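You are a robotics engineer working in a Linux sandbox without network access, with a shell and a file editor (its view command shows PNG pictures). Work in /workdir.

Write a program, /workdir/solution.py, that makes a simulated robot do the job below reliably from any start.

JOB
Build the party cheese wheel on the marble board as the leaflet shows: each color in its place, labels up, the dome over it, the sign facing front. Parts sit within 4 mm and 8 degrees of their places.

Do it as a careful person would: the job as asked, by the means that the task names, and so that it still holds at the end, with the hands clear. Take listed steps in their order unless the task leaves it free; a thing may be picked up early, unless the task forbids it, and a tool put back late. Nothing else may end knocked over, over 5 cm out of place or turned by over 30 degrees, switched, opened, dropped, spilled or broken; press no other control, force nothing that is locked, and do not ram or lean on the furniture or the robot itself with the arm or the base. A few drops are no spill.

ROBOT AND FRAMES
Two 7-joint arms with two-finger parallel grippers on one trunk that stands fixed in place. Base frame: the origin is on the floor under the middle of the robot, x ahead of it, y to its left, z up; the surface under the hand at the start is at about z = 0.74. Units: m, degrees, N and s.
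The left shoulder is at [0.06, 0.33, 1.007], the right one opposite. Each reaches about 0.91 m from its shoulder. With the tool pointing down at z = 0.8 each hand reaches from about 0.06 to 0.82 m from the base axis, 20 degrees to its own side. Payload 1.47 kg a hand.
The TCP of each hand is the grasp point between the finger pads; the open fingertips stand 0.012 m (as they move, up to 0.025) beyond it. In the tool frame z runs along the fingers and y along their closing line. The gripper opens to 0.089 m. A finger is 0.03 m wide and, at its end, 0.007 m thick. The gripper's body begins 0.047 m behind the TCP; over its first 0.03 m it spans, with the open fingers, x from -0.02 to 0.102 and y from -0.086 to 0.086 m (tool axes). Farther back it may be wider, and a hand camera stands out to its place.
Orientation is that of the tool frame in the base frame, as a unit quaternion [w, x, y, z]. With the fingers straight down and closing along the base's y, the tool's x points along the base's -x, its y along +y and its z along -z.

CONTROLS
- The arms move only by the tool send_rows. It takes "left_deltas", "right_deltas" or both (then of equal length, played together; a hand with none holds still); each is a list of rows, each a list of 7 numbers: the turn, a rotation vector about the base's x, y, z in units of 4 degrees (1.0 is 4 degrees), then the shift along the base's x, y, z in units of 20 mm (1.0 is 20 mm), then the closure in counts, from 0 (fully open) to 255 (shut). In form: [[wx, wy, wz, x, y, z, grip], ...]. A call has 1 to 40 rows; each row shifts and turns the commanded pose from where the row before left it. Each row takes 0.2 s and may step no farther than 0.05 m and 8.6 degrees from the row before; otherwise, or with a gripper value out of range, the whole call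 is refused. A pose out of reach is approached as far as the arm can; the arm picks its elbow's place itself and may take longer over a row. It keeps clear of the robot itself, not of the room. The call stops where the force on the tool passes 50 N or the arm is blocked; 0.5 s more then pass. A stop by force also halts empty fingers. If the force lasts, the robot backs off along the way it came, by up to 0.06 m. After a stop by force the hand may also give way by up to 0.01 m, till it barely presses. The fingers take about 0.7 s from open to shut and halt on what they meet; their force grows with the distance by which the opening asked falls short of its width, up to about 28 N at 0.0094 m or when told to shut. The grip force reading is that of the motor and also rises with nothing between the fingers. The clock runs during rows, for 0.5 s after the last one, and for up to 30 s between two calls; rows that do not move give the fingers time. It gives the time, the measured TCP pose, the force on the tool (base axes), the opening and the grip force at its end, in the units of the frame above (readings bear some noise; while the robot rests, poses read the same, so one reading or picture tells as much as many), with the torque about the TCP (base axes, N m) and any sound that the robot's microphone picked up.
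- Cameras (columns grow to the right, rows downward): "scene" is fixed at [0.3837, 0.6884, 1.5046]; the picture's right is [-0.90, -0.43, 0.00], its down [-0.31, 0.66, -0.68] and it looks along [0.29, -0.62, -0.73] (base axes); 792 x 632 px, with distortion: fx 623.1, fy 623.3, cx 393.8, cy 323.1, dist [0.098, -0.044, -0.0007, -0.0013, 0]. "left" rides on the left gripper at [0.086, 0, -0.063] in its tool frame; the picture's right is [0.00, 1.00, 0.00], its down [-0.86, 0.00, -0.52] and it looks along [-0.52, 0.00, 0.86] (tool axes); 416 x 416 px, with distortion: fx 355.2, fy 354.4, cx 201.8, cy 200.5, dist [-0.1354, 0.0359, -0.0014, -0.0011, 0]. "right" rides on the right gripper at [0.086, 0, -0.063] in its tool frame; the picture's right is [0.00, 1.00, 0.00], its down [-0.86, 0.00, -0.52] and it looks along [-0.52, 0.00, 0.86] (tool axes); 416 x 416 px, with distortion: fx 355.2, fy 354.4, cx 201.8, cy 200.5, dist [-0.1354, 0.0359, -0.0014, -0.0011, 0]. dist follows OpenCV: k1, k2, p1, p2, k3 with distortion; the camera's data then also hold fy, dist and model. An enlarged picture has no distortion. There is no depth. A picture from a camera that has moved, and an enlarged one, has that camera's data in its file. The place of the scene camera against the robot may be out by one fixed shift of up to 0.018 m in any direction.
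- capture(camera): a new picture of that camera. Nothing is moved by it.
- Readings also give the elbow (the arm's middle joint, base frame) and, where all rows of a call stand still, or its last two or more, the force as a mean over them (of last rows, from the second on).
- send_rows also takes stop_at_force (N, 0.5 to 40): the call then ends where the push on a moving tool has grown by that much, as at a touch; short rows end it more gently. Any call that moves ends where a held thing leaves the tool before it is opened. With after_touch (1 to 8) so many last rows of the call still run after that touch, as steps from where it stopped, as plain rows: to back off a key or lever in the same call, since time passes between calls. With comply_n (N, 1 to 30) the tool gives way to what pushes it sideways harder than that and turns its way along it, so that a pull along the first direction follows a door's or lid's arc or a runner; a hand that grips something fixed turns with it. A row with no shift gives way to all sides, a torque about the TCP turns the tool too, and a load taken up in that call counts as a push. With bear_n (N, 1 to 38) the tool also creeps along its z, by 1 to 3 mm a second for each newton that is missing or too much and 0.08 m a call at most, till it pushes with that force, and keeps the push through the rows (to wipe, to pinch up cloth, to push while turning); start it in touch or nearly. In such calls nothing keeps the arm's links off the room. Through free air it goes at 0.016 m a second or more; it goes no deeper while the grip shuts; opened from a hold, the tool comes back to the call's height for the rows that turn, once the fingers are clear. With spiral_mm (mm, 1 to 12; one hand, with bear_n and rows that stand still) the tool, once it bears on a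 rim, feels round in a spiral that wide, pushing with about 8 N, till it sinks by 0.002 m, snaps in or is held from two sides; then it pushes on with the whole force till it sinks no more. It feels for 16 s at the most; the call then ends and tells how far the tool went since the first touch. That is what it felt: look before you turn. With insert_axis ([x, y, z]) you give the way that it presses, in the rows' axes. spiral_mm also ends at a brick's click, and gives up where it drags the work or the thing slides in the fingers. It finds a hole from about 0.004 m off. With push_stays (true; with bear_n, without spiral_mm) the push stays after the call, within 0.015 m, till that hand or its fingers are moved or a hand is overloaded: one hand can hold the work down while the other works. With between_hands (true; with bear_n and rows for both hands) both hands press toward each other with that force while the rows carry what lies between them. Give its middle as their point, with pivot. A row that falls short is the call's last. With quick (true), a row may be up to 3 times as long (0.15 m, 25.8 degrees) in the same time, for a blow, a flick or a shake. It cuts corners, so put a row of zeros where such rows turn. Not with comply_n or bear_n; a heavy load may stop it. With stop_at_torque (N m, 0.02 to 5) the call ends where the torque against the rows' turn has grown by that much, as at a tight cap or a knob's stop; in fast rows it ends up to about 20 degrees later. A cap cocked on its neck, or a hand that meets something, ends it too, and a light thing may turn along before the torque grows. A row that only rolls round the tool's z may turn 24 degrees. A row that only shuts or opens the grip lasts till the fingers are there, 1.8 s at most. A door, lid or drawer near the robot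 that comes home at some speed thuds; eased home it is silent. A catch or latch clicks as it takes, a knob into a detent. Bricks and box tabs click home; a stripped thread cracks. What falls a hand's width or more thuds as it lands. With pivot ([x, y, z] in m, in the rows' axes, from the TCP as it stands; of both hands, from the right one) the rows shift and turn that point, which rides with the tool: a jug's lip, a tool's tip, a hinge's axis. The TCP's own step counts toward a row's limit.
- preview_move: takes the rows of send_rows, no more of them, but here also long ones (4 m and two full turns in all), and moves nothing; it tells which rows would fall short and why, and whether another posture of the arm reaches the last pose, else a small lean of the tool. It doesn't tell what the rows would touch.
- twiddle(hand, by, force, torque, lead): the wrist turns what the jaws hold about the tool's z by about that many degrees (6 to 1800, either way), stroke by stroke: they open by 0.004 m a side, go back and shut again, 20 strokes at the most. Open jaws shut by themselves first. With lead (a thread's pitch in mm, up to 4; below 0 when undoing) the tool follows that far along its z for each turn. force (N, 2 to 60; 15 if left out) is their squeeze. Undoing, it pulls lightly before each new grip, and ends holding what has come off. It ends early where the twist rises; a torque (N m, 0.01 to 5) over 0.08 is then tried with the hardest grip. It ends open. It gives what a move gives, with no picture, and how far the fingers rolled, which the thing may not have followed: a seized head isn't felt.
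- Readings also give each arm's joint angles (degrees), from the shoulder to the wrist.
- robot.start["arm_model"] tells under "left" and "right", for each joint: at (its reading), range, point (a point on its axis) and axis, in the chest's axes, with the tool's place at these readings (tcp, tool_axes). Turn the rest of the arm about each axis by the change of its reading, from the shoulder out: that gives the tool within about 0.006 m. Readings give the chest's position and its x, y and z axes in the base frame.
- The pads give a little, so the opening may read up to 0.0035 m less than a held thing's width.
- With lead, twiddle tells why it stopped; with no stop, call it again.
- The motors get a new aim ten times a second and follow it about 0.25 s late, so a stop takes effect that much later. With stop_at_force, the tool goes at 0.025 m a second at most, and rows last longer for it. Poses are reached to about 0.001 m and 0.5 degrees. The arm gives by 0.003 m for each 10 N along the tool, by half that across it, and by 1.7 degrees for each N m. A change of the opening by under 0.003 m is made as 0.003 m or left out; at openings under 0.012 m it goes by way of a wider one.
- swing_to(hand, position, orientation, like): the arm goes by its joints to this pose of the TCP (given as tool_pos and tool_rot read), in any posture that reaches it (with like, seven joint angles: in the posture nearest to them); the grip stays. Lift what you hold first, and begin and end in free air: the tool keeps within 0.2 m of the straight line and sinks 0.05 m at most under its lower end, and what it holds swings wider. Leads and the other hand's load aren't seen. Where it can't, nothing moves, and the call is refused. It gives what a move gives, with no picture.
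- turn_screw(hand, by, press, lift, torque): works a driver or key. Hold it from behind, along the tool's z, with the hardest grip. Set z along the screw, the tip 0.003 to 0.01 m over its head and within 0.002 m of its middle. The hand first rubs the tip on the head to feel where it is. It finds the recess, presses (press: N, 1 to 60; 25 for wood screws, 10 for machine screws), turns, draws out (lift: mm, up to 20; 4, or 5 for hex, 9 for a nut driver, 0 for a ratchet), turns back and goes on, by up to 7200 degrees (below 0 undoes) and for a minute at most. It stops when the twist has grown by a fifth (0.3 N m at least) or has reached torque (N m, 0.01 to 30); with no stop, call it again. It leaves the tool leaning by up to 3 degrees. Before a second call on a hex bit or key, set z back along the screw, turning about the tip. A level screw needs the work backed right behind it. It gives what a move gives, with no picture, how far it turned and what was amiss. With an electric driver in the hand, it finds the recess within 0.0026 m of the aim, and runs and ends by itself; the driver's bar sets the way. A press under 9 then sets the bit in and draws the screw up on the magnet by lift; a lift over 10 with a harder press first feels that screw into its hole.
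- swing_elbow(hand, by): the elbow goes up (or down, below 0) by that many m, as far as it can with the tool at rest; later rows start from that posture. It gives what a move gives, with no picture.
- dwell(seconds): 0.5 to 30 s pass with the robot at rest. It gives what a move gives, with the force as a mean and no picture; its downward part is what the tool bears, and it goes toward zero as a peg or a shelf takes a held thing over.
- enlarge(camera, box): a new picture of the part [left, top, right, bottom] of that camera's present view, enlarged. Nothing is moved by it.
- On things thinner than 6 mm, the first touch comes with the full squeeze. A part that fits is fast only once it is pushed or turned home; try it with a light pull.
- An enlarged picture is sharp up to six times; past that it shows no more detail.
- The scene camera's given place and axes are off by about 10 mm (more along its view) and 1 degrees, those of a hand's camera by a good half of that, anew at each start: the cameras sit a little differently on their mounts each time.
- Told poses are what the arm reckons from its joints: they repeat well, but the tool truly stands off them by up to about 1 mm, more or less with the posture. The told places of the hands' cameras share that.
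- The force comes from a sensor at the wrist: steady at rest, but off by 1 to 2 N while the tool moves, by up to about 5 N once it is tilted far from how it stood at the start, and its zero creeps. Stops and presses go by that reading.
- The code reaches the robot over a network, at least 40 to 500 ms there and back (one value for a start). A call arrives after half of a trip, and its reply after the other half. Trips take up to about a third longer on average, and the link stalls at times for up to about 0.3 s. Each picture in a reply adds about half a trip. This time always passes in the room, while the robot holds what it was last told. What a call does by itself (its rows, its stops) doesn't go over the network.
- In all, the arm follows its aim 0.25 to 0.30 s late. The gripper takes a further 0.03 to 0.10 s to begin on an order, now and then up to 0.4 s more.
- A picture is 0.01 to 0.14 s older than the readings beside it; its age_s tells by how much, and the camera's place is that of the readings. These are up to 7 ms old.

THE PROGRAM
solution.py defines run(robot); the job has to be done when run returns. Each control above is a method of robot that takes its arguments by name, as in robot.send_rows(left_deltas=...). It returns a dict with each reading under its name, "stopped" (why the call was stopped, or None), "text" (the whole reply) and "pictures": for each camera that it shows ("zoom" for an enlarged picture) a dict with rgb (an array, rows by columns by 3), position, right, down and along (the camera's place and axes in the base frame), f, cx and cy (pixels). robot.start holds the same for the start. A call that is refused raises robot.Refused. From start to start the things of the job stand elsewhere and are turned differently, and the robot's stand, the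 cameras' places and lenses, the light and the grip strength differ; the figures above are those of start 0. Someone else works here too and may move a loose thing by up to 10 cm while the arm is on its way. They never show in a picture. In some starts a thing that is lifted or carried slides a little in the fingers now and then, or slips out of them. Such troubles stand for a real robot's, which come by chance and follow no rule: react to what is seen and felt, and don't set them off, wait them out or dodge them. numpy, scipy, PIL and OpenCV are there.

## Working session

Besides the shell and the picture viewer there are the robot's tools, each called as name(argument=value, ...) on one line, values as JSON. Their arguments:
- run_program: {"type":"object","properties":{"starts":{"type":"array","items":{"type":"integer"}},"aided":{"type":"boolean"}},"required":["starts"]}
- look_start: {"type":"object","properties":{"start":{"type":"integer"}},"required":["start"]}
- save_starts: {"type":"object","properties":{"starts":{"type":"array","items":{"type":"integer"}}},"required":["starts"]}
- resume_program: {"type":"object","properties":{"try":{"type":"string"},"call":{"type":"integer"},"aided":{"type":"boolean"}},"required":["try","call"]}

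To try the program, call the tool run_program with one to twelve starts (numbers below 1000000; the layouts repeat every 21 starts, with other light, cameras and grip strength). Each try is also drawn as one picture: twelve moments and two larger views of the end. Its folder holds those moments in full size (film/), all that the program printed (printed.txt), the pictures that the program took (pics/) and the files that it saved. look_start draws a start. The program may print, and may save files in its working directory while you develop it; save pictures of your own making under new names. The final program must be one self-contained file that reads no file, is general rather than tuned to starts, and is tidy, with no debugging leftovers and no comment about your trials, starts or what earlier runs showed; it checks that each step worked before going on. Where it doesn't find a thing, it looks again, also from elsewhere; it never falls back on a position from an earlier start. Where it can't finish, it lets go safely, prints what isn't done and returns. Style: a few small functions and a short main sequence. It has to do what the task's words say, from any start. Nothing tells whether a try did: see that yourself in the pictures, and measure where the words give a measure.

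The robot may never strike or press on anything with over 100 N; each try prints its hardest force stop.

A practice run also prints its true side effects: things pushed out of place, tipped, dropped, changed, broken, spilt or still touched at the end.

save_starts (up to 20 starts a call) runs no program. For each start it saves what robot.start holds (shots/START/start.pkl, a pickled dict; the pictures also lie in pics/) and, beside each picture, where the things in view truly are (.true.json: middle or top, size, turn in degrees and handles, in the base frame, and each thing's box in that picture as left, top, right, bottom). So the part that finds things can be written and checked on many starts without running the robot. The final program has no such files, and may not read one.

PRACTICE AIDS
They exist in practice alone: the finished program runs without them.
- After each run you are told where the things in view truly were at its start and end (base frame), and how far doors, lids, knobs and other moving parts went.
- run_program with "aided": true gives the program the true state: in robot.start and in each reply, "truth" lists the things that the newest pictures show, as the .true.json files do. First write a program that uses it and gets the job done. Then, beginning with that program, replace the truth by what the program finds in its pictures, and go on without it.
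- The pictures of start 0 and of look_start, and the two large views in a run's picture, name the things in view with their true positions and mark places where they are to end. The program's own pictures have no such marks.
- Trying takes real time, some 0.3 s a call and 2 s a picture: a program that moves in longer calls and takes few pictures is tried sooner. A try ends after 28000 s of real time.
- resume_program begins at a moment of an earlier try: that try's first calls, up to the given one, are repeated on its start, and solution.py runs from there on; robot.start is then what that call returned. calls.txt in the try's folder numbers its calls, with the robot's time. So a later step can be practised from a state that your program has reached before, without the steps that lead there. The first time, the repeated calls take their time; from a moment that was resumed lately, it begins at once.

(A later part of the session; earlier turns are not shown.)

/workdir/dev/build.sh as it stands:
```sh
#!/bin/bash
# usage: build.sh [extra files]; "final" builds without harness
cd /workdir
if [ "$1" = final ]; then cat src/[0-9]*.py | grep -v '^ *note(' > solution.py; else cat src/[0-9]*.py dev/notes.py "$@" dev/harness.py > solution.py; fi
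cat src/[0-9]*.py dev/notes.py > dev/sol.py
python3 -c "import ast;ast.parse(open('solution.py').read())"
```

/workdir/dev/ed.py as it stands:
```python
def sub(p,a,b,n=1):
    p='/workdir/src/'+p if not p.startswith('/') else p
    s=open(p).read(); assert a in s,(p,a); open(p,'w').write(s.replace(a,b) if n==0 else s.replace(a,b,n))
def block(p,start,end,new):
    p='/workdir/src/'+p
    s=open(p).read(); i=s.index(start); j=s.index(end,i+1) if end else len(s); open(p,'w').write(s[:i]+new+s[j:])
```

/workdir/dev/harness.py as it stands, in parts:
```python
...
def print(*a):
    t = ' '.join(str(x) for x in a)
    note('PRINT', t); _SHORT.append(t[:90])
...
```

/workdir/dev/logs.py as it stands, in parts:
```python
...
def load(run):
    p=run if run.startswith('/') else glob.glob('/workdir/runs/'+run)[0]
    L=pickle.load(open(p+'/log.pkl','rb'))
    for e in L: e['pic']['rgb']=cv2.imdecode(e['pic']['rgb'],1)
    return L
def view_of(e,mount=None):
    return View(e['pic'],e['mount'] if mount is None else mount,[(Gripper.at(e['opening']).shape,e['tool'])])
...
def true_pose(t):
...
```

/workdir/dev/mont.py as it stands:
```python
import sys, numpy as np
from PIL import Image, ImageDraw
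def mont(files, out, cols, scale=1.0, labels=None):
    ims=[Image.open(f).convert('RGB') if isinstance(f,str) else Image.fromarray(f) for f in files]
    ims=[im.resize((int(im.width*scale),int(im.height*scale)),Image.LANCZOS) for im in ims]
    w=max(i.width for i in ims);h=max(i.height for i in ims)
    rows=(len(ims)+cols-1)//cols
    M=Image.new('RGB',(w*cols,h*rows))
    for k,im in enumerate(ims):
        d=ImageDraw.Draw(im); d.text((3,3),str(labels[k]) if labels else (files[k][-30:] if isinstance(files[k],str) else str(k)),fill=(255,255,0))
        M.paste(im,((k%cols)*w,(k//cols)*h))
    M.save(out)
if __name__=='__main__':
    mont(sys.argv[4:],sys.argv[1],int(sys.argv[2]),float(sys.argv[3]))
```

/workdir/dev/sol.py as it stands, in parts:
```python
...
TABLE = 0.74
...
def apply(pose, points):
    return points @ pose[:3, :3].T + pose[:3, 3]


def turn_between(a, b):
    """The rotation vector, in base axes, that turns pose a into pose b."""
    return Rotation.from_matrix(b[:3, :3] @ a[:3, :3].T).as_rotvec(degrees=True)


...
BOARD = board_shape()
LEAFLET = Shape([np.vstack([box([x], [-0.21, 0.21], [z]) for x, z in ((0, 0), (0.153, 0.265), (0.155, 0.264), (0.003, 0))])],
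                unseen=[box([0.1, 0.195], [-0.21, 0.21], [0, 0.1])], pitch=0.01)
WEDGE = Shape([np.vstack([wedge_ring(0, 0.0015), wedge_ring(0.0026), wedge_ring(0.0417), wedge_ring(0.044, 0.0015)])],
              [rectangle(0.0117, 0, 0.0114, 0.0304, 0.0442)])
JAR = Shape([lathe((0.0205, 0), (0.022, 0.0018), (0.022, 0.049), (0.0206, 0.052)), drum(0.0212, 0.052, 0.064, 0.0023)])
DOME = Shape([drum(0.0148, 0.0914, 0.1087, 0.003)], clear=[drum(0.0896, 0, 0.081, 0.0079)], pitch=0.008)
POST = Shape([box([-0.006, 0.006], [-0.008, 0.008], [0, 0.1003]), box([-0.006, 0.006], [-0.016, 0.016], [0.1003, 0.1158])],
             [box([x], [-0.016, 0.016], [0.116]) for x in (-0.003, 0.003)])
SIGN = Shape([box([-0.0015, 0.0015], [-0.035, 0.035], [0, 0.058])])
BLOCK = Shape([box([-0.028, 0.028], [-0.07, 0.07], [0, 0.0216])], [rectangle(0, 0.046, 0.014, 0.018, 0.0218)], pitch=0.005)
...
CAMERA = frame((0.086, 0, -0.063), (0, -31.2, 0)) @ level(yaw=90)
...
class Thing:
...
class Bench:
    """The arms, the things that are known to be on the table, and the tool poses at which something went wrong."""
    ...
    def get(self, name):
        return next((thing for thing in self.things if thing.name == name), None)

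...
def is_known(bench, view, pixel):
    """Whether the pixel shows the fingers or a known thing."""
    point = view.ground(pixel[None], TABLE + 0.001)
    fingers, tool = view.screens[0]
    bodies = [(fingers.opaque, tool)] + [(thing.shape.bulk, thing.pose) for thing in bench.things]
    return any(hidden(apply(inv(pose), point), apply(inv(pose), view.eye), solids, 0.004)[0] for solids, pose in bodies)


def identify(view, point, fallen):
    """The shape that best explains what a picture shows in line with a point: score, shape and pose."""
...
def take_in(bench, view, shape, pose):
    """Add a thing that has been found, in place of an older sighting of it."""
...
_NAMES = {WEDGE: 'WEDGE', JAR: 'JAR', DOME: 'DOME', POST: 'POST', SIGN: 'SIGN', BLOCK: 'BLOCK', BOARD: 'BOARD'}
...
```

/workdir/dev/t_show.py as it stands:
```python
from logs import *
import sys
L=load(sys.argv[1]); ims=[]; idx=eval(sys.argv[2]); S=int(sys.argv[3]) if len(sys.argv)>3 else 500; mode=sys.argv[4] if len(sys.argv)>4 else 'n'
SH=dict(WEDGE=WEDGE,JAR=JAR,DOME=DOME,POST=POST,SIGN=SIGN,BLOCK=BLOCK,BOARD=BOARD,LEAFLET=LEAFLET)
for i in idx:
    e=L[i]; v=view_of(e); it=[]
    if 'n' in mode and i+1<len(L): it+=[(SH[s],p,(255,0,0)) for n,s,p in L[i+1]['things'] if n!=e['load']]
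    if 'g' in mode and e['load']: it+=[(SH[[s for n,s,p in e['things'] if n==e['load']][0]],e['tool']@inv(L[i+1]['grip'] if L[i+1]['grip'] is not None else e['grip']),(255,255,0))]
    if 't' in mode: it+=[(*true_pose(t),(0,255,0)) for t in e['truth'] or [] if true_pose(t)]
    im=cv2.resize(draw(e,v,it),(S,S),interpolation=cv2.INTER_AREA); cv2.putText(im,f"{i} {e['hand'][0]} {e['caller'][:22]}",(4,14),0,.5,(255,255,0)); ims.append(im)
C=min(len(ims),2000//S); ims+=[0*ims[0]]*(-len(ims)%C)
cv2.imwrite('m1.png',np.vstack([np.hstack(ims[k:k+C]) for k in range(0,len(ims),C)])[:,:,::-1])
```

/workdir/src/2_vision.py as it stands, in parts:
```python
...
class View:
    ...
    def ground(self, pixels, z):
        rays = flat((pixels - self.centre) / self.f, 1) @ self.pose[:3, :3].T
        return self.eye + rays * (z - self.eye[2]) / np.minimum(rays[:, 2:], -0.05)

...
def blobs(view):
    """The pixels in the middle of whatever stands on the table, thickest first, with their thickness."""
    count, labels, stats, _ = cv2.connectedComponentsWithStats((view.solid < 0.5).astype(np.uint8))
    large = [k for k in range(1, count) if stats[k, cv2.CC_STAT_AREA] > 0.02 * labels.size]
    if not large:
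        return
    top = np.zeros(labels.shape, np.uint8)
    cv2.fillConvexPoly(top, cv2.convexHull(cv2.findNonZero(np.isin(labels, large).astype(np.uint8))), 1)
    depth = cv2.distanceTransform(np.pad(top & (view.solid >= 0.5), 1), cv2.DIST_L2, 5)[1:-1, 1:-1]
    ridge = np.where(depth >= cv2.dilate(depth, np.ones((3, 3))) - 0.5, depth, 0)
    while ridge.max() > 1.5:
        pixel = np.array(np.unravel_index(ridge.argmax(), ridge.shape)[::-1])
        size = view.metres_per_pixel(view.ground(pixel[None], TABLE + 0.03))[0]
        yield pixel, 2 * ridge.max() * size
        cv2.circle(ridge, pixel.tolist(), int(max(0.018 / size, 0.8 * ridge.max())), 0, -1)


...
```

View /workdir/dev/m1.png

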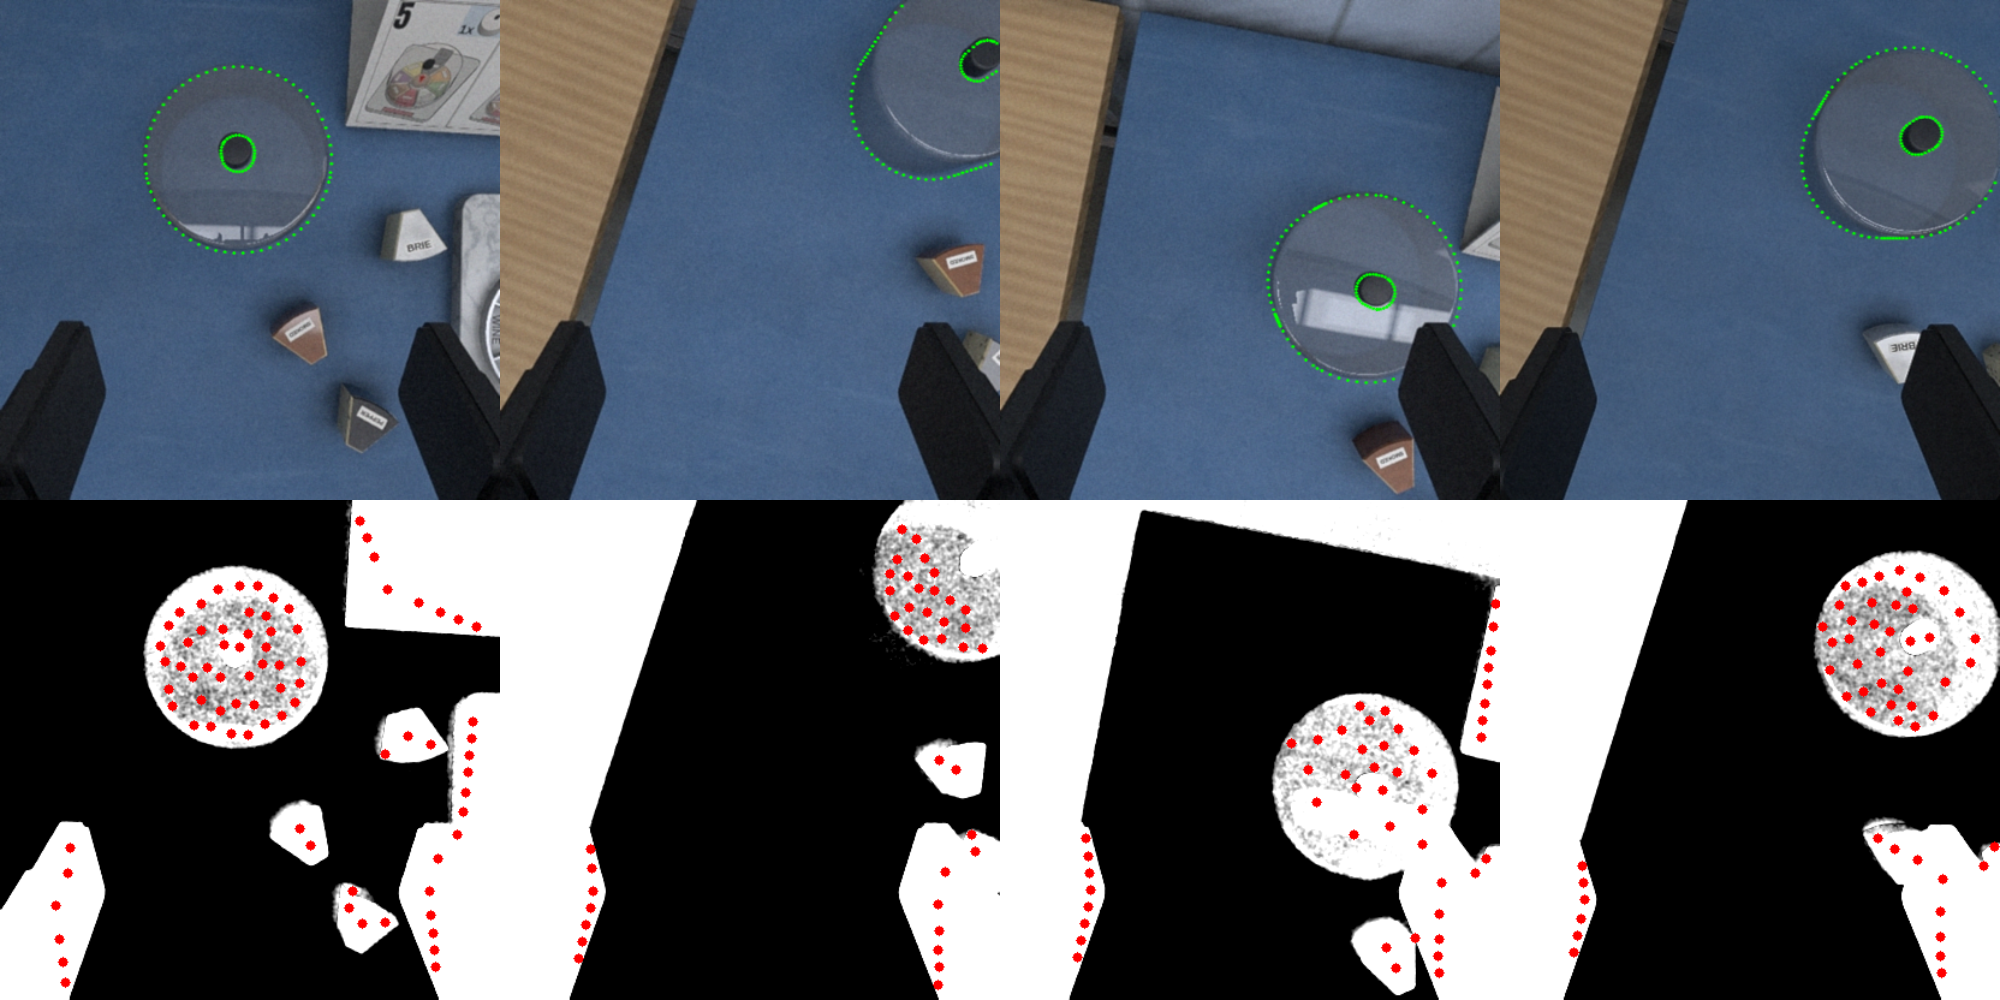

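```bash
cd /workdir/dev && python3 - <<'EOF'
from ed import *
sub('2_vision.py','''    depth = cv2.distanceTransform(np.pad(top & (view.solid >= 0.5), 1), cv2.DIST_L2, 5)[1:-1, 1:-1]''','''    filled = cv2.morphologyEx((view.solid >= 0.5).astype(np.uint8), cv2.MORPH_CLOSE, np.ones((5, 5)))
    depth = cv2.distanceTransform(np.pad(top & filled, 1), cv2.DIST_L2, 5)[1:-1, 1:-1]''')
EOF
./build.sh; cat > t_ident.py <<'EOF'
# replay the coarse part of the survey on logged overlook pictures
from t_plan import *
SH=dict(WEDGE=WEDGE,JAR=JAR,DOME=DOME,POST=POST,SIGN=SIGN,BLOCK=BLOCK,BOARD=BOARD,LEAFLET=LEAFLET)
for run in sys.argv[1:]:
    L=load(run); O=[(i,e) for i,e in enumerate(L) if e['caller'].startswith('overlook<scan<survey')]
    b=Bench(R); b.things=[Thing(n,SH[s],p) for n,s,p in O[0][1]['things']]; out=[]; t0=time.time(); tries=0
    for i,e in O[:6]:
        view=view_of(e)
        for pixel,th in itertools.islice(blobs(view),80):
            if th>.008 and (np.abs(pixel-view.size/2)<.45*view.size).all() and not is_known(b,view,pixel):
                sc,sh,p=identify(view,view.ground(pixel[None],TABLE+.03)[0],False); tries+=1
                if sc>.4:
                    T=[(norm(apply(p,sh.middle)-apply(true_pose(t)[1],true_pose(t)[0].middle)),t['name']) for t in e['truth'] if true_pose(t)]
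                    d,n=min(T); out.append(f"{i}:{sol._NAMES[sh]}:{sc:.2f}:{n.split()[0]}:{d*1000:.0f}")
                    if sc>.55: take_in(b,view,sh,p)
    print(run,tries,f'{time.time()-t0:.0f}s',len(b.things),*out,flush=True)
EOF
(timeout 570 python3 t_ident.py 015_start1 015_start2 015_start3 > /tmp/a.txt 2>&1 & timeout 570 python3 t_ident.py 015_start4 015_start5 015_start6 > /tmp/b.txt 2>&1; wait; cat /tmp/a.txt /tmp/b.txt)
```

```text
015_start1 14 5s 13 12:DOME:0.90:cheese:3 12:WEDGE:0.83:brie:3 12:WEDGE:0.81:smoked:2 12:WEDGE:0.77:pepper:4 45:WEDGE:0.85:cheddar:3 47:WEDGE:0.89:edam:2 47:WEDGE:0.91:wine:3 50:BLOCK:0.80:wheel:39 51:WEDGE:0.85:sage:2 51:WEDGE:0.92:swiss:1 51:JAR:0.87:fig:1 51:BLOCK:0.48:sign:174 51:POST:0.49:sign:5
015_start2 13 5s 14 12:DOME:0.94:cheese:2 12:BLOCK:0.48:smoked:129 12:WEDGE:0.80:smoked:3 16:WEDGE:0.85:brie:1 16:WEDGE:0.85:pepper:0 19:WEDGE:0.94:edam:1 19:WEDGE:0.86:wine:1 19:WEDGE:0.89:cheddar:2 23:JAR:0.75:fig:2 23:WEDGE:0.88:sage:2 26:BLOCK:0.96:sign:2 26:POST:0.80:sign:2 29:WEDGE:0.93:swiss:1
015_start3 15 5s 14 12:DOME:0.94:cheese:1 12:WEDGE:0.92:cheddar:1 12:WEDGE:0.90:smoked:1 16:WEDGE:0.85:brie:1 18:WEDGE:0.91:swiss:1 18:WEDGE:0.88:pepper:1 21:WEDGE:0.47:wheel:78 21:WEDGE:0.87:sage:1 21:WEDGE:0.47:wheel:78 25:BLOCK:0.98:sign:1 25:WEDGE:0.91:edam:2 25:WEDGE:0.87:wine:1 25:JAR:0.85:fig:4 30:POST:0.85:sign:1
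015_start4 13 4s 14 12:DOME:0.93:cheese:2 12:WEDGE:0.79:brie:2 12:WEDGE:0.89:smoked:1 12:WEDGE:0.56:pepper:6 31:WEDGE:0.91:wine:2 31:WEDGE:0.90:edam:2 31:WEDGE:0.90:cheddar:1 35:BLOCK:0.91:sign:2 35:JAR:0.74:fig:6 38:WEDGE:0.89:swiss:1 38:WEDGE:0.86:sage:2 38:POST:0.68:sign:1
015_start5 15 5s 14 12:DOME:0.89:cheese:2 12:BLOCK:0.43:cheese:200 12:BLOCK:0.43:cheese:200 12:WEDGE:0.85:smoked:2 17:WEDGE:0.88:pepper:1 17:WEDGE:0.89:brie:2 20:JAR:0.77:fig:1 20:WEDGE:0.88:cheddar:1 23:POST:0.80:sign:1 25:BLOCK:0.98:sign:1 25:WEDGE:0.87:edam:0 25:WEDGE:0.92:swiss:1 25:WEDGE:0.88:sage:1 25:WEDGE:0.86:wine:1
015_start6 13 5s 14 12:DOME:0.93:cheese:1 12:WEDGE:0.88:smoked:2 12:WEDGE:0.87:cheddar:2 16:WEDGE:0.87:brie:2 16:WEDGE:0.86:pepper:1 19:WEDGE:0.90:sage:3 19:WEDGE:0.90:edam:2 22:POST:0.75:sign:1 24:BLOCK:0.88:sign:1 24:WEDGE:0.93:swiss:1 24:JAR:0.89:fig:4 28:WEDGE:0.90:wine:1
```

run_program(starts=[1,8], aided=true)

```text
start 1: the program ran to its end; ended at 871 s after 553 calls; force stops 0; side effects: none; picture: runs/016_start1/film.png
truly, at the start (base frame, m): edam cheese piece middle [0.38, -0.15, 0.762], turned -114.0 degrees; brie cheese piece middle [0.75, 0.17, 0.762], turned -76.0 degrees; sage cheese piece middle [0.579, -0.21, 0.762], turned 9.0 degrees; cheddar cheese piece middle [0.395, 0.142, 0.762], turned -127.0 degrees; pepper cheese piece middle [0.551, 0.217, 0.762], turned 63.0 degrees; swiss cheese piece middle [0.577, -0.309, 0.762], turned 48.0 degrees; wine cheese piece middle [0.483, -0.017, 0.762], turned 146.0 degrees; smoked cheese piece middle [0.64, 0.281, 0.762], turned 124.0 degrees; fig jam jar middle [0.744, -0.4, 0.772], turned -19.0 degrees; cheese dome middle [0.819, 0.358, 0.794], turned 13.0 degrees; sign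 post middle [0.747, -0.309, 0.798], turned -71.0 degrees; wheel price sign middle [0.837, -0.332, 0.779], turned -114.0 degrees; marble board middle [0.668, 0.005, 0.763], turned -90.0 degrees
truly, at the end (base frame, m): brie cheese piece middle [0.612, -0.033, 0.782], turned -45.0 degrees; sage cheese piece middle [0.65, -0.049, 0.782], turned 0.0 degrees; cheddar cheese piece middle [0.689, -0.033, 0.782], turned 45.0 degrees; pepper cheese piece middle [0.704, 0.005, 0.782], turned 90.0 degrees; swiss cheese piece middle [0.689, 0.044, 0.782], turned 135.0 degrees; wine cheese piece middle [0.65, 0.06, 0.782], turned -179.0 degrees; smoked cheese piece middle [0.613, 0.043, 0.782], turned -135.0 degrees; fig jam jar middle [0.65, 0.006, 0.792], turned -86.0 degrees; cheese dome middle [0.651, 0.005, 0.814], turned 11.0 degrees; sign post middle [0.772, 0.005, 0.822], turned -90.0 degrees; wheel price sign middle [0.774, 0.005, 0.897], turned -90.0 degrees
cheddar: it is no longer where it was | sage: the hand was stopped as it rose | The party wheel is built.

start 8: the program ran to its end; ended at 901 s after 512 calls; force stops 0; side effects: none; picture: runs/016_start8/film.png
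truly, at the start (base frame, m): edam cheese piece middle [0.819, -0.39, 0.762], turned 47.0 degrees; brie cheese piece middle [0.409, 0.047, 0.762], turned 101.0 degrees; sage cheese piece middle [0.41, -0.347, 0.762], turned -71.0 degrees; cheddar cheese piece middle [0.489, 0.313, 0.762], turned 158.0 degrees; pepper cheese piece middle [0.729, 0.168, 0.762], turned 74.0 degrees; swiss cheese piece middle [0.543, -0.2, 0.762], turned -164.0 degrees; wine cheese piece middle [0.442, -0.164, 0.762], turned 69.0 degrees; smoked cheese piece middle [0.539, 0.172, 0.762], turned 7.0 degrees; fig jam jar middle [0.505, -0.276, 0.772], turned -162.0 degrees; cheese dome middle [0.668, 0.417, 0.794], turned 154.0 degrees; sign post middle [0.624, -0.348, 0.798], turned 50.0 degrees; wheel price sign middle [0.655, -0.259, 0.779], turned -94.0 degrees; marble board middle [0.618, 0.005, 0.763], turned -90.0 degrees; sign block middle [0.656, -0.235, 0.751], turned -94.0 degrees
truly, at the end (base frame, m): edam cheese piece middle [0.546, 0.005, 0.782], turned -90.0 degrees; brie cheese piece middle [0.562, -0.033, 0.782], turned -45.0 degrees; sage cheese piece middle [0.601, -0.049, 0.782], turned 0.0 degrees; cheddar cheese piece middle [0.639, -0.034, 0.782], turned 45.0 degrees; pepper cheese piece middle [0.655, 0.004, 0.782], turned 90.0 degrees; swiss cheese piece middle [0.639, 0.044, 0.782], turned 135.0 degrees; wine cheese piece middle [0.6, 0.058, 0.782], turned 180.0 degrees; smoked cheese piece middle [0.562, 0.043, 0.782], turned -135.0 degrees; fig jam jar middle [0.601, 0.005, 0.792], turned -90.0 degrees; cheese dome middle [0.6, 0.005, 0.814], turned -23.0 degrees; sign post middle [0.722, 0.005, 0.822], turned 90.0 degrees; wheel price sign middle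 [0.721, 0.005, 0.897], turned -90.0 degrees
Not in place: jar
```

```bash
cd /workdir; cut -c1-190 runs/016_start8/notes.txt | tail -75; grep -n -i "in hand\|lowered\|PRINT\|truth\|jar\|STOP" runs/016_start1/notes.txt | cut -c1-190
```

```text
[c308 p67] label 0.9803 105 [133.8486, 620.2313]
[c311 p68] locate wine 0.9616 <441.8 -163.0 739.7 yaw -21.0 tilt 0.1>
[c313 p68] gripped wine 0.0517 0.052
[c315 p69] in hand wine 0.8451 0.9614 0.9614 [-0.2863, 0.4437, 0.4841] [0.5768, 0.3727, 0.0645]
[c321 p70] in hand wine 0.4144 0.8793 0.8793 [0.8044, -1.3726, 0.0532] [-0.0758, -0.2467, -0.1641]
[c321 p70] base board 0.9527 <599.8 5.3 740.0 yaw -0.2 tilt 0.0>
[c329 p70] lowered wine 4.682 0.005 [0.4, 0.0, -1.0]
[c330 p70]    truth wine che [0.6, 0.059, 0.787] 180 -> [0.6, 0.058, 0.782] 180 tilt 0
[c332 p71] locate wine 0.9116 <601.4 60.6 760.9 yaw 89.5 tilt 3.5>
[c350 p75] inspect jar 4 0.8434 0.8418 <505.2 -275.3 740.8 yaw 16.3 tilt 0.1> <505.2 -275.3 740.8 yaw 27.4 tilt 0.2>
[c350 p75] jar label 4 <505.2 -275.3 740.8 yaw 108.0 tilt 0.0>
[c350 p75] plan jar right 1 4.785 516 0.044 <500.7 -274.3 816.2 yaw 168.0 lean 15/0> <599.8 5.3 760.0 yaw 179.8 tilt 0.0>
[c354 p76] locate jar 0.8902 <504.6 -274.9 740.9 yaw 108.0 tilt 0.1>
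[c357 p77] locate jar 0.8897 <504.4 -274.7 740.8 yaw 108.0 tilt 0.2>
[c361 p77] gripped jar 0.0431 0.044
[c363 p78] in hand jar 0.8007 0.8947 0.8331 [-0.3871, -0.0941, 0.5032] [0.0203, 0.114, 0.1132]
[c368 p79] in hand jar 0.7382 0.8205 0.8152 [0.9933, 0.0386, -0.3517] [0.0588, -0.1793, 0.4539]
[c368 p79] base board 0.9472 <600.5 5.6 740.2 yaw -0.0 tilt 0.0>
[c374 p79] lowered jar 1.283 0 [-0.5, -0.5, 0.1]
[c377 p80] locate jar 0.8484 <601.4 5.4 760.3 yaw 180.0 tilt 0.1>
[c384 p81] locate swiss 0.8146 <639.5 44.0 759.5 yaw 44.9 tilt 0.3>
[c385 p82] locate pepper 0.863 <655.1 4.6 759.7 yaw 0.2 tilt 0.6>
[c386 p83] locate cheddar 0.9199 <639.3 -33.6 759.5 yaw -45.1 tilt 0.8>
[c387 p84] locate sage 0.8251 <600.8 -49.2 759.8 yaw -90.2 tilt 0.3>
[c388 p85] locate brie 0.7815 <562.1 -32.4 759.8 yaw -135.1 tilt 0.2>
[c389 p86] locate edam 0.873 <545.2 4.2 759.3 yaw -179.9 tilt 2.5>
[c390 p87] locate smoked 0.9541 <562.6 43.1 759.8 yaw 134.9 tilt 0.5>
[c391 p88] locate wine 0.9185 <601.5 60.5 760.8 yaw 90.0 tilt 3.5>
[c392 p89] locate jar 0.7641 <599.4 7.1 760.3 yaw 180.0 tilt 0.0>
[c392 p89] plan dome left 1 4.2 2 0.03 <667.0 413.0 854.5 yaw -108.4 lean 15/0> <600.5 5.6 760.0 yaw 180.0 tilt 0.0>
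[c397 p90] locate dome 0.943 <668.5 417.7 740.4 yaw -3.4 tilt 0.1>
[c400 p91] locate dome 0.9601 <668.6 417.5 740.5 yaw -3.4 tilt 0.1>
[c404 p91] gripped dome 0.0297 0.03
[c406 p92] in hand dome 0.8187 0.946 0.946 [-0.2895, -0.2034, -0.2365] [-0.2499, 0.1803, 0.4269]
[c413 p93] in hand dome 0.4586 0.912 0.912 [-1.3021, 0.4688, -0.0387] [0.3181, 0.3826, -0.3078]
[c413 p93] base board 0.8077 <600.1 5.5 739.9 yaw -0.2 tilt 0.0>
[c419 p93] lowered dome 0.3837 0 [0.2, 0.3, -1.5]
[c422 p94] locate dome 0.9043 <600.3 5.6 760.3 yaw 179.8 tilt 0.1>
[c422 p94] plan post right 1 4.46 2 0.032 <617.1 -341.2 860.3 yaw 139.8 lean 30/0> <722.1 5.0 764.0 yaw 179.8 tilt 0.0>
[c430 p95] locate post 0.8626 <623.9 -347.0 740.0 yaw 140.0 tilt 0.2>
[c433 p96] locate post 0.8641 <623.6 -346.7 740.1 yaw 140.1 tilt 0.3>
[c437 p96] gripped post 0.0319 0.032
[c439 p97] in hand post 0.8069 0.888 0.888 [-0.2842, -0.5094, -0.2874] [0.3311, 0.0623, 0.1638]
[c445 p98] in hand post 0.6411 0.7541 0.7312 [-0.0887, -0.4969, 0.3425] [-0.0943, -0.0904, 0.0008]
[c445 p98] base board 0.9037 <600.8 6.2 740.1 yaw 0.0 tilt 0.0>
[c451 p98] lowered post 0.4327 0 [-0.7, -0.5, 0.8]
[c454 p99] locate post 0.8151 <722.1 6.0 764.0 yaw -179.8 tilt 0.1>
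[c454 p99] plan sign right 1 4.559 2 0.07 <649.7 -256.9 800.0 yaw 175.9 lean 29/-0> <722.1 5.8 868.0 yaw 0.2 tilt 0.1>
[c459 p100] locate sign 0.8627 <654.8 -257.7 749.7 yaw -4.0 tilt 0.8>
[c459 p100] ink 0.2055 [0.0, 0.0, 0.0, 0.0, 0.0, 0.0, 0.0, 0.0, 0.0, 0.0, 0.0, 0.0, 0.0]
[c462 p101] locate sign 0.9097 <654.1 -257.9 749.7 yaw -4.0 tilt 1.3>
[c466 p101] gripped sign 0.07 0.07
[c468 p102] in hand sign 0.7764 0.8315 0.8315 [-0.8686, -0.369, 3.7315] [0.1445, 2.1109, 0.0903]
[c473 p103] in hand sign 0.5751 0.8107 0.8107 [1.1201, 0.0608, -4.3788] [0.3797, -2.4399, -0.0302]
[c473 p103] base post 0.6303 <721.7 6.1 764.0 yaw -179.8 tilt 0.3>
[c479 p103] lowered sign 0.6169 0 [-1.1, -0.2, 1.2]
[c480 p103]    truth wheel pr [0.723, 0.005, 0.897] -90 -> [0.721, 0.005, 0.897] -90 tilt 4
[c482 p104] locate sign 0.8659 <722.2 5.5 868.1 yaw 0.1 tilt 3.4>
[c495 p107] inspect sign 3 0.875 0.8843 <722.6 6.1 867.5 yaw -0.1 tilt 3.8> <722.8 6.1 867.4 yaw -0.2 tilt 4.1>
[c495 p107] ink -0.4071 [0.475, 0.425, 0.325, 0.35, 0.4, 0.375, 0.425, 0.5, 0.375, 0.05, 0.0, 0.0, 0.0]
[c495 p107] ink -0.3094 [0.55, 0.325, 0.275, 0.375, 0.375, 0.35, 0.475, 0.475, 0.25, 0.05, 0.0, 0.0, 0.0]
[c498 p108] locate swiss 0.764 <639.6 44.3 759.4 yaw 45.0 tilt 0.3>
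[c499 p109] locate pepper 0.7944 <655.1 5.0 759.7 yaw 0.2 tilt 0.5>
[c500 p110] locate cheddar 0.8541 <639.3 -33.4 759.5 yaw -45.1 tilt 0.7>
[c501 p111] locate sage 0.702 <600.8 -48.9 759.8 yaw -90.0 tilt 0.3>
[c502 p112] locate brie 0.7087 <562.1 -32.1 759.7 yaw -135.3 tilt 0.1>
[c503 p113] locate edam 0.634 <545.2 4.4 759.2 yaw 180.0 tilt 2.6>
[c504 p114] locate smoked 0.7689 <562.6 43.3 759.8 yaw 134.9 tilt 0.5>
[c505 p115] locate wine 0.8754 <601.5 60.9 760.9 yaw 90.1 tilt 3.5>
[c506 p116] locate jar 0.4448 <602.2 -6.4 760.3 yaw 180.0 tilt 0.1>
[c507 p117] locate dome 0.9335 <600.3 5.2 760.4 yaw 179.8 tilt 0.1>
[c508 p118] locate post 0.7745 <722.2 5.4 764.0 yaw -180.0 tilt 0.2>
[c509 p119] locate sign 0.9493 <723.3 4.7 867.9 yaw -0.3 tilt 4.7>
[c512 p119] PRINT Not in place: jar
[c512 p119] calls 512 pictures 120 cpu 43
32:[c80 p27] identified [0.7457, -0.4058, 0.77] 0.04917 0.7944 JAR <744.1 -399.2 740.1 yaw 3.4 tilt 0.1>
43:[c107 p36] in hand swiss 0.8853 0.955 0.955 [-0.2113, -0.5696, -0.1865] [0.0052, 0.2063, -0.088]
44:[c113 p37] in hand swiss 0.468 0.9342 0.9342 [0.5628, 0.3741, 1.0496] [0.1219, 0.1283, -0.0103]
46:[c121 p37] lowered swiss -0.8348 0 [-0.5, 0.1, 0.6]
53:[c137 p41] in hand pepper 0.8772 0.8877 0.8877 [-0.0043, 0.5654, 0.4441] [-0.2105, 0.2904, -0.3855]
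54:[c142 p42] in hand pepper 0.78 0.8613 0.8613 [-0.0852, 0.3235, -0.2706] [0.0075, 0.1011, -0.0799]
56:[c148 p42] lowered pepper -0.5384 0 [-0.9, 0.0, 3.2]
59:[c159 p43]    truth cheddar  [0.395, 0.142, 0.762] -127 -> [0.428, 0.168, 0.762] -128 tilt 0
60:[c160 p43]    truth cheddar  [0.428, 0.168, 0.762] -128 -> [0.437, 0.175, 0.762] -129 tilt 0
62:[c161 p44] PRINT cheddar: it is no longer where it was
70:[c180 p49] in hand cheddar 0.9257 0.9463 0.9463 [0.3426, 0.287, -0.2121] [0.1172, 0.2636, 0.0326]
71:[c187 p50] in hand cheddar 0.408 0.873 0.873 [0.9918, -0.108, 1.518] [-0.4725, 0.2295, -0.2298]
73:[c195 p50] lowered cheddar -0.3002 0 [-0.1, 0.0, 0.6]
80:[c215 p53] STOPPED send_rows stopped in row 5 (right hand): the held thing left the tool; the commanded pose is now the measured one
81:[c215 p53] PRINT sage: the hand was stopped as it rose
89:[c235 p58] in hand sage 0.8309 0.9151 0.9151 [-0.1959, -0.3985, 0.8168] [0.0362, -0.058, 0.043]
90:[c239 p59] in hand sage 0.8617 0.8877 0.8617 [-0.0, -0.0, -0.0] [-0.0, 0.0, 0.0]
92:[c246 p59] lowered sage -0.3751 0 [-0.2, 0.7, 0.6]
99:[c268 p63] in hand brie 0.7457 0.8505 0.8505 [-0.0136, -0.8029, 0.1682] [0.1863, 0.3156, -0.2878]
100:[c273 p64] in hand brie 0.7363 0.7363 0.7363 [0.0, 0.0, 0.0] [-0.0, -0.0, 0.0]
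102:[c279 p64] lowered brie 0.07671 0 [0.1, 0.1, 0.3]
109:[c297 p68] in hand edam 0.7801 0.9671 0.9671 [1.1044, -0.5072, 0.2617] [0.2878, 0.1966, 0.0449]
110:[c302 p69] in hand edam 0.8962 0.9022 0.8962 [0.0, 0.0, -0.0] [0.0, 0.0, -0.0]
112:[c308 p69] lowered edam -0.03812 0 [0.0, 0.2, 0.6]
119:[c326 p73] in hand smoked 0.8019 0.8911 0.8911 [0.1228, -0.5647, -0.0698] [-0.0317, 0.2659, -0.2783]
120:[c330 p74] in hand smoked 0.5171 0.8146 0.8146 [1.5061, 0.6304, 0.0123] [-0.1492, 0.0666, -0.0509]
122:[c336 p74] lowered smoked 0.1264 0 [-0.2, 0.2, 0.6]
129:[c358 p78] in hand wine 0.8055 0.9029 0.9028 [0.0053, 0.0357, -0.3115] [-0.5866, -0.8442, -0.2217]
130:[c363 p79] in hand wine 0.8369 0.8734 0.8369 [-0.0, -0.0, 0.0] [0.0, 0.0, -0.0]
132:[c367 p79] lowered wine 4.648 0.004 [-0.9, 0.7, -0.2]
133:[c368 p79]    truth wine che [0.651, 0.06, 0.787] 180 -> [0.65, 0.06, 0.782] -179 tilt 0
135:[c381 p83] inspect jar 3 0.8926 0.8886 <744.1 -398.6 740.8 yaw 5.5 tilt 0.1> <744.1 -398.7 741.0 yaw 3.8 tilt 0.0>
136:[c381 p83] jar label 3 <744.1 -398.6 740.8 yaw -112.0 tilt 0.0>
137:[c381 p83] plan jar right 1 4.918 126 0.044 <740.5 -401.4 816.2 yaw -142.0 lean 15/0> <650.0 5.6 760.0 yaw -179.9 tilt 0.0>
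138:[c386 p84] locate jar 0.9048 <744.2 -399.1 740.9 yaw -112.0 tilt 0.1>
139:[c389 p85] locate jar 0.881 <744.1 -399.0 740.7 yaw -112.0 tilt 0.1>
140:[c393 p85] gripped jar 0.0428 0.044
141:[c395 p86] in hand jar 0.7264 0.8701 0.8432 [-0.6965, -0.1144, -0.2671] [-0.2147, -0.1264, 0.2212]
142:[c402 p87] in hand jar 0.5292 0.884 0.82 [-2.8784, -0.1947, 3.8562] [-0.1663, -0.836, 0.952]
144:[c407 p87] lowered jar 1.145 0 [-0.1, 0.4, 0.2]
145:[c410 p88] locate jar 0.8797 <649.6 6.1 760.1 yaw 180.0 tilt 0.1>
154:[c425 p97] locate jar 0.8598 <650.4 7.3 760.2 yaw 180.0 tilt 0.1>
159:[c437 p100] in hand dome 0.7442 0.8586 0.8586 [0.2335, -0.7363, 0.7949] [0.0614, 0.141, -0.0602]
160:[c443 p101] in hand dome 0.8461 0.8461 0.8461 [0.0, -0.0, -0.0] [-0.0, 0.0, 0.0]
162:[c450 p101] lowered dome 0.2383 0 [0.4, 0.0, -1.9]
168:[c469 p105] in hand post 0.8787 0.9305 0.9305 [-0.2871, 0.6588, -0.5907] [-0.3993, -0.1029, -0.2916]
169:[c473 p106] in hand post 0.8198 0.8198 0.8198 [-0.0, -0.0, -0.0] [-0.0, 0.0, -0.0]
171:[c479 p106] lowered post 22.11 0 [-0.2, 0.3, 0.5]
172:[c483 p107] in hand post 0.4639 0.819 0.819 [-0.975, -0.8378, 1.241] [0.2949, 0.9604, 0.1837]
174:[c489 p107] lowered post -0.2604 0 [-2.1, -0.3, 4.0]
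180:[c504 p111] in hand sign 0.536 0.913 0.913 [2.0933, -0.3509, 3.8939] [0.3446, 4.2407, -0.2587]
181:[c510 p112] in hand sign 0.536 0.9621 0.9621 [-1.2448, -0.1195, 1.6071] [-0.0747, -0.648, 0.2187]
183:[c518 p112] lowered sign -0.3401 0 [-0.5, -0.2, 3.8]
184:[c519 p112]    truth wheel pr [0.771, 0.006, 0.897] -90 -> [0.774, 0.005, 0.897] -90 tilt 4
197:[c547 p125] locate jar 0.7761 <650.7 7.4 760.2 yaw 180.0 tilt 0.2>
201:[c553 p128] PRINT The party wheel is built.
```

View /workdir/runs/016_start8/film.png

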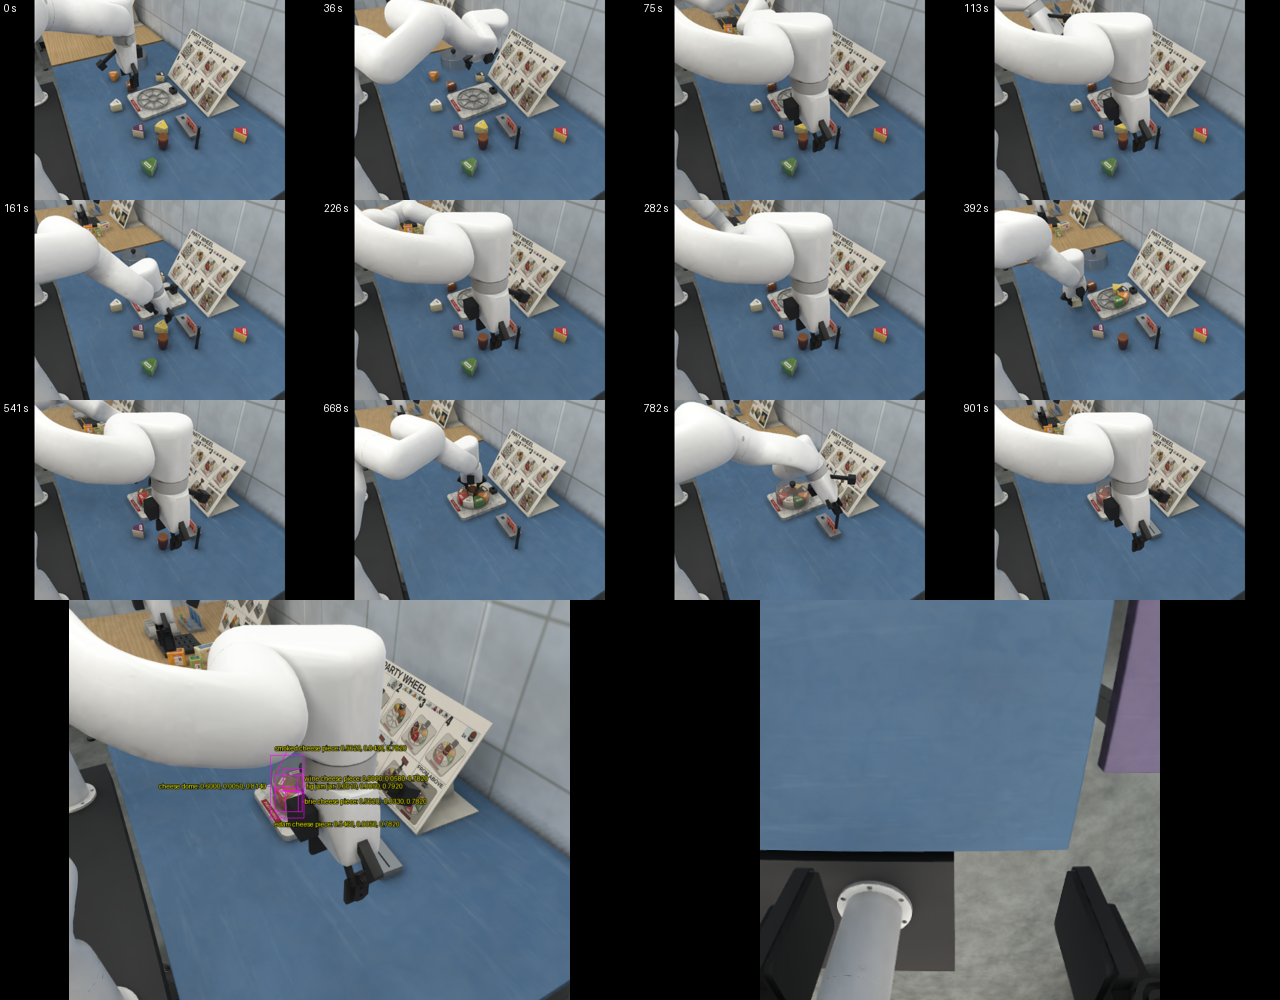

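```bash
cd /workdir/dev && cat > t_tmp.py <<'EOF'
from logs import *
np.set_printoptions(suppress=True,precision=2,linewidth=170)
for run in ('016_start1','016_start8'):
    L=load(run)
    for i,e in enumerate(L):
        if 'measure_load' in e['caller']:
            v=view_of(e); d=inv(e['tool'])@v.told
            print(i,e['hand'],e['load'],e['caller'][:18],(d[:3,3]*1000),turn_between(CAMERA,d),round(v.f),v.centre,e['pic'].get('age_s'),e['opening'])
EOF
python3 t_tmp.py; python3 t_show.py 016_start8 "[69,70,92,93,102,103]" 640 g
```

```text
36 right swiss measure_load<pick< [ 86.02  -0.65 -63.77] [ 0.03 -0.05 -0.01] 322 [200.5 198.9] 0.049 0.0527
37 right swiss measure_load<put<c [ 86.67  -0.27 -63.34] [ 0.05  0.09 -0.01] 322 [200.5 198.9] 0.029 0.0527
41 right pepper measure_load<pick< [ 87.21  -0.1  -63.14] [ 0.01  0.05 -0.03] 322 [200.5 198.9] 0.046 0.0517
42 right pepper measure_load<put<c [ 86.98   0.23 -63.39] [ 0.02  0.08 -0.01] 322 [200.5 198.9] 0.025 0.0517
49 left cheddar measure_load<pick< [ 85.47   0.18 -62.98] [-0.02  0.03 -0.07] 338 [198.  188.5] 0.037 0.0517
50 left cheddar measure_load<put<c [ 86.46  -0.15 -61.88] [0.03 0.11 0.02] 337 [196.9 189. ] 0.043 0.0517
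58 right sage measure_load<pick< [ 86.75  -0.64 -63.16] [0.02 0.03 0.04] 322 [200.5 198.9] 0.028 0.0517
59 right sage measure_load<put<c [ 86.41  -0.75 -63.39] [0.06 0.12 0.03] 322 [200.5 198.9] 0.032 0.0517
63 left brie measure_load<pick< [ 85.51  -0.9  -62.42] [-0.    0.05 -0.09] 329 [197.6 194.3] 0.03 0.0517
64 left brie measure_load<put<c [ 85.79  -0.72 -62.44] [-0.01  0.09  0.04] 330 [200.3 193.7] 0.05 0.0517
68 left edam measure_load<pick< [ 85.45  -0.39 -62.34] [ 0.02 -0.01  0.03] 329 [197.6 194.3] 0.049 0.0517
69 left edam measure_load<put<c [ 85.28  -0.48 -62.09] [ 0.02  0.02 -0.01] 328 [199.3 194.9] 0.021 0.0517
73 left smoked measure_load<pick< [ 85.92  -0.61 -62.42] [-0.01  0.12 -0.03] 334 [198.1 191.4] 0.043 0.0517
74 left smoked measure_load<put<c [ 87.12  -0.2  -62.29] [ 0.02  0.13 -0.05] 334 [199.7 191.4] 0.032 0.0517
78 right wine measure_load<pick< [ 86.25  -0.51 -63.63] [-0.01 -0.03  0.03] 332 [206.4 193.2] 0.042 0.0517
79 right wine measure_load<put<c [ 86.52  -0.53 -63.51] [0.13 0.08 0.02] 331 [205.8 193.7] 0.043 0.0517
86 right jar measure_load<pick< [ 87.02  -0.49 -63.56] [-0.02  0.08  0.07] 375 [210.  165.2] 0.042 0.0428
87 right jar measure_load<put<c [ 86.12  -0.61 -63.93] [0.05 0.11 0.04] 375 [210.  164.6] 0.04 0.042
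100 left dome measure_load<pick< [ 86.63  -0.6  -62.09] [0.08 0.03 0.02] 322 [200.5 198.9] 0.038 0.0296
101 left dome measure_load<put<c [ 86.46  -0.84 -62.04] [ 0.06  0.05 -0.03] 322 [200.5 198.9] 0.038 0.0296
105 right post measure_load<pick< [ 86.65  -0.37 -63.41] [0.11 0.13 0.  ] 354 [209.9 178.1] 0.024 0.0319
106 right post measure_load<put<c [ 86.67  -0.5  -63.47] [0.14 0.05 0.03] 354 [208.7 178.6] 0.023 0.0319
107 right post measure_load<put<c [ 86.6   -0.51 -63.75] [0.17 0.07 0.  ] 354 [208.7 178.6] 0.041 0.0319
111 right sign measure_load<pick< [ 86.28  -0.73 -63.59] [ 0.09  0.04 -0.02] 322 [200.5 198.9] 0.024 0.0699
112 right sign measure_load<put<c [ 86.68  -0.66 -62.88] [ 0.06  0.02 -0.05] 322 [200.5 198.9] 0.027 0.0699
34 right swiss measure_load<pick< [ 85.98  -0.51 -63.61] [-0.02  0.1  -0.03] 336 [209.2 190.3] 0.088 0.0517
35 right swiss measure_load<put<c [ 85.81  -0.13 -64.07] [-0.02  0.11  0.  ] 336 [209.2 190.3] 0.089 0.0517
39 left pepper measure_load<pick< [ 84.79   0.27 -62.32] [-0.01  0.06 -0.01] 374 [198.5 165.2] 0.095 0.0517
40 left pepper measure_load<put<c [ 84.68   0.15 -62.43] [ 0.02  0.16 -0.05] 376 [197.2 164.3] 0.109 0.0517
44 left cheddar measure_load<pick< [ 85.76  -0.83 -61.63] [ 0.    0.11 -0.02] 354 [198.2 178.5] 0.086 0.0517
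45 left cheddar measure_load<put<c [ 85.49   0.83 -62.12] [ 0.03  0.07 -0.01] 357 [199.9 176.6] 0.11 0.0517
49 right sage measure_load<pick< [ 85.53   0.41 -63.97] [0.09 0.11 0.1 ] 337 [209.7 189.7] 0.111 0.0517
50 right sage measure_load<put<c [ 85.71  -0.61 -63.6 ] [-0.03  0.06  0.01] 337 [209.7 189.7] 0.094 0.0517
54 right brie measure_load<pick< [ 86.76  -0.52 -63.56] [-0.07  0.06 -0.03] 335 [208.6 190.9] 0.096 0.0517
55 right brie measure_load<put<c [ 85.82  -0.08 -63.9 ] [0.02 0.16 0.05] 337 [209.7 189.7] 0.093 0.0517
59 right edam measure_load<pick< [ 86.49  -0.31 -63.53] [-0.    0.1   0.07] 339 [210.9 188.5] 0.109 0.0517
60 right edam measure_load<put<c [ 86.07   0.3  -63.74] [0.03 0.08 0.02] 339 [210.9 188.5] 0.09 0.0517
64 left smoked measure_load<pick< [ 85.84  -1.01 -61.82] [ 0.03  0.08 -0.02] 349 [197.7 181.7] 0.1 0.0517
65 left smoked measure_load<put<c [ 85.28   0.74 -62.27] [0.12 0.03 0.05] 350 [199.5 181.1] 0.1 0.0517
69 left wine measure_load<pick< [ 84.75   0.89 -62.84] [0.01 0.15 0.15] 389 [198.8 155.7] 0.091 0.0517
70 left wine measure_load<put<c [ 85.73  -0.78 -62.48] [0.04 0.07 0.05] 390 [196.8 154.9] 0.111 0.0517
78 right jar measure_load<pick< [ 85.59  -0.31 -63.72] [-0.04  0.15  0.12] 420 [219.7 138.1] 0.116 0.0431
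79 right jar measure_load<put<c [ 86.55  -0.42 -63.46] [-0.07  0.    0.05] 421 [220.5 137.3] 0.097 0.0431
92 left dome measure_load<pick< [ 86.64  -0.84 -62.16] [-0.05  0.11  0.02] 322 [200.5 198.9] 0.113 0.0297
93 left dome measure_load<put<c [ 84.93   0.33 -62.65] [0.04 0.13 0.1 ] 322 [200.5 198.9] 0.116 0.0297
97 right post measure_load<pick< [ 85.98  -0.13 -63.9 ] [-0.04  0.12  0.04] 390 [217.2 155.2] 0.089 0.0319
98 right post measure_load<put<c [ 86.22  -0.83 -63.46] [-0.11  0.07  0.05] 390 [217.2 155.8] 0.118 0.0319
102 right sign measure_load<pick< [ 86.44  -0.52 -63.68] [ 0.03  0.09 -0.04] 328 [204.2 195.5] 0.087 0.07
103 right sign measure_load<put<c [ 86.19  -0.46 -63.69] [-0.09  0.08 -0.04] 337 [209.7 189.7] 0.097 0.07
```

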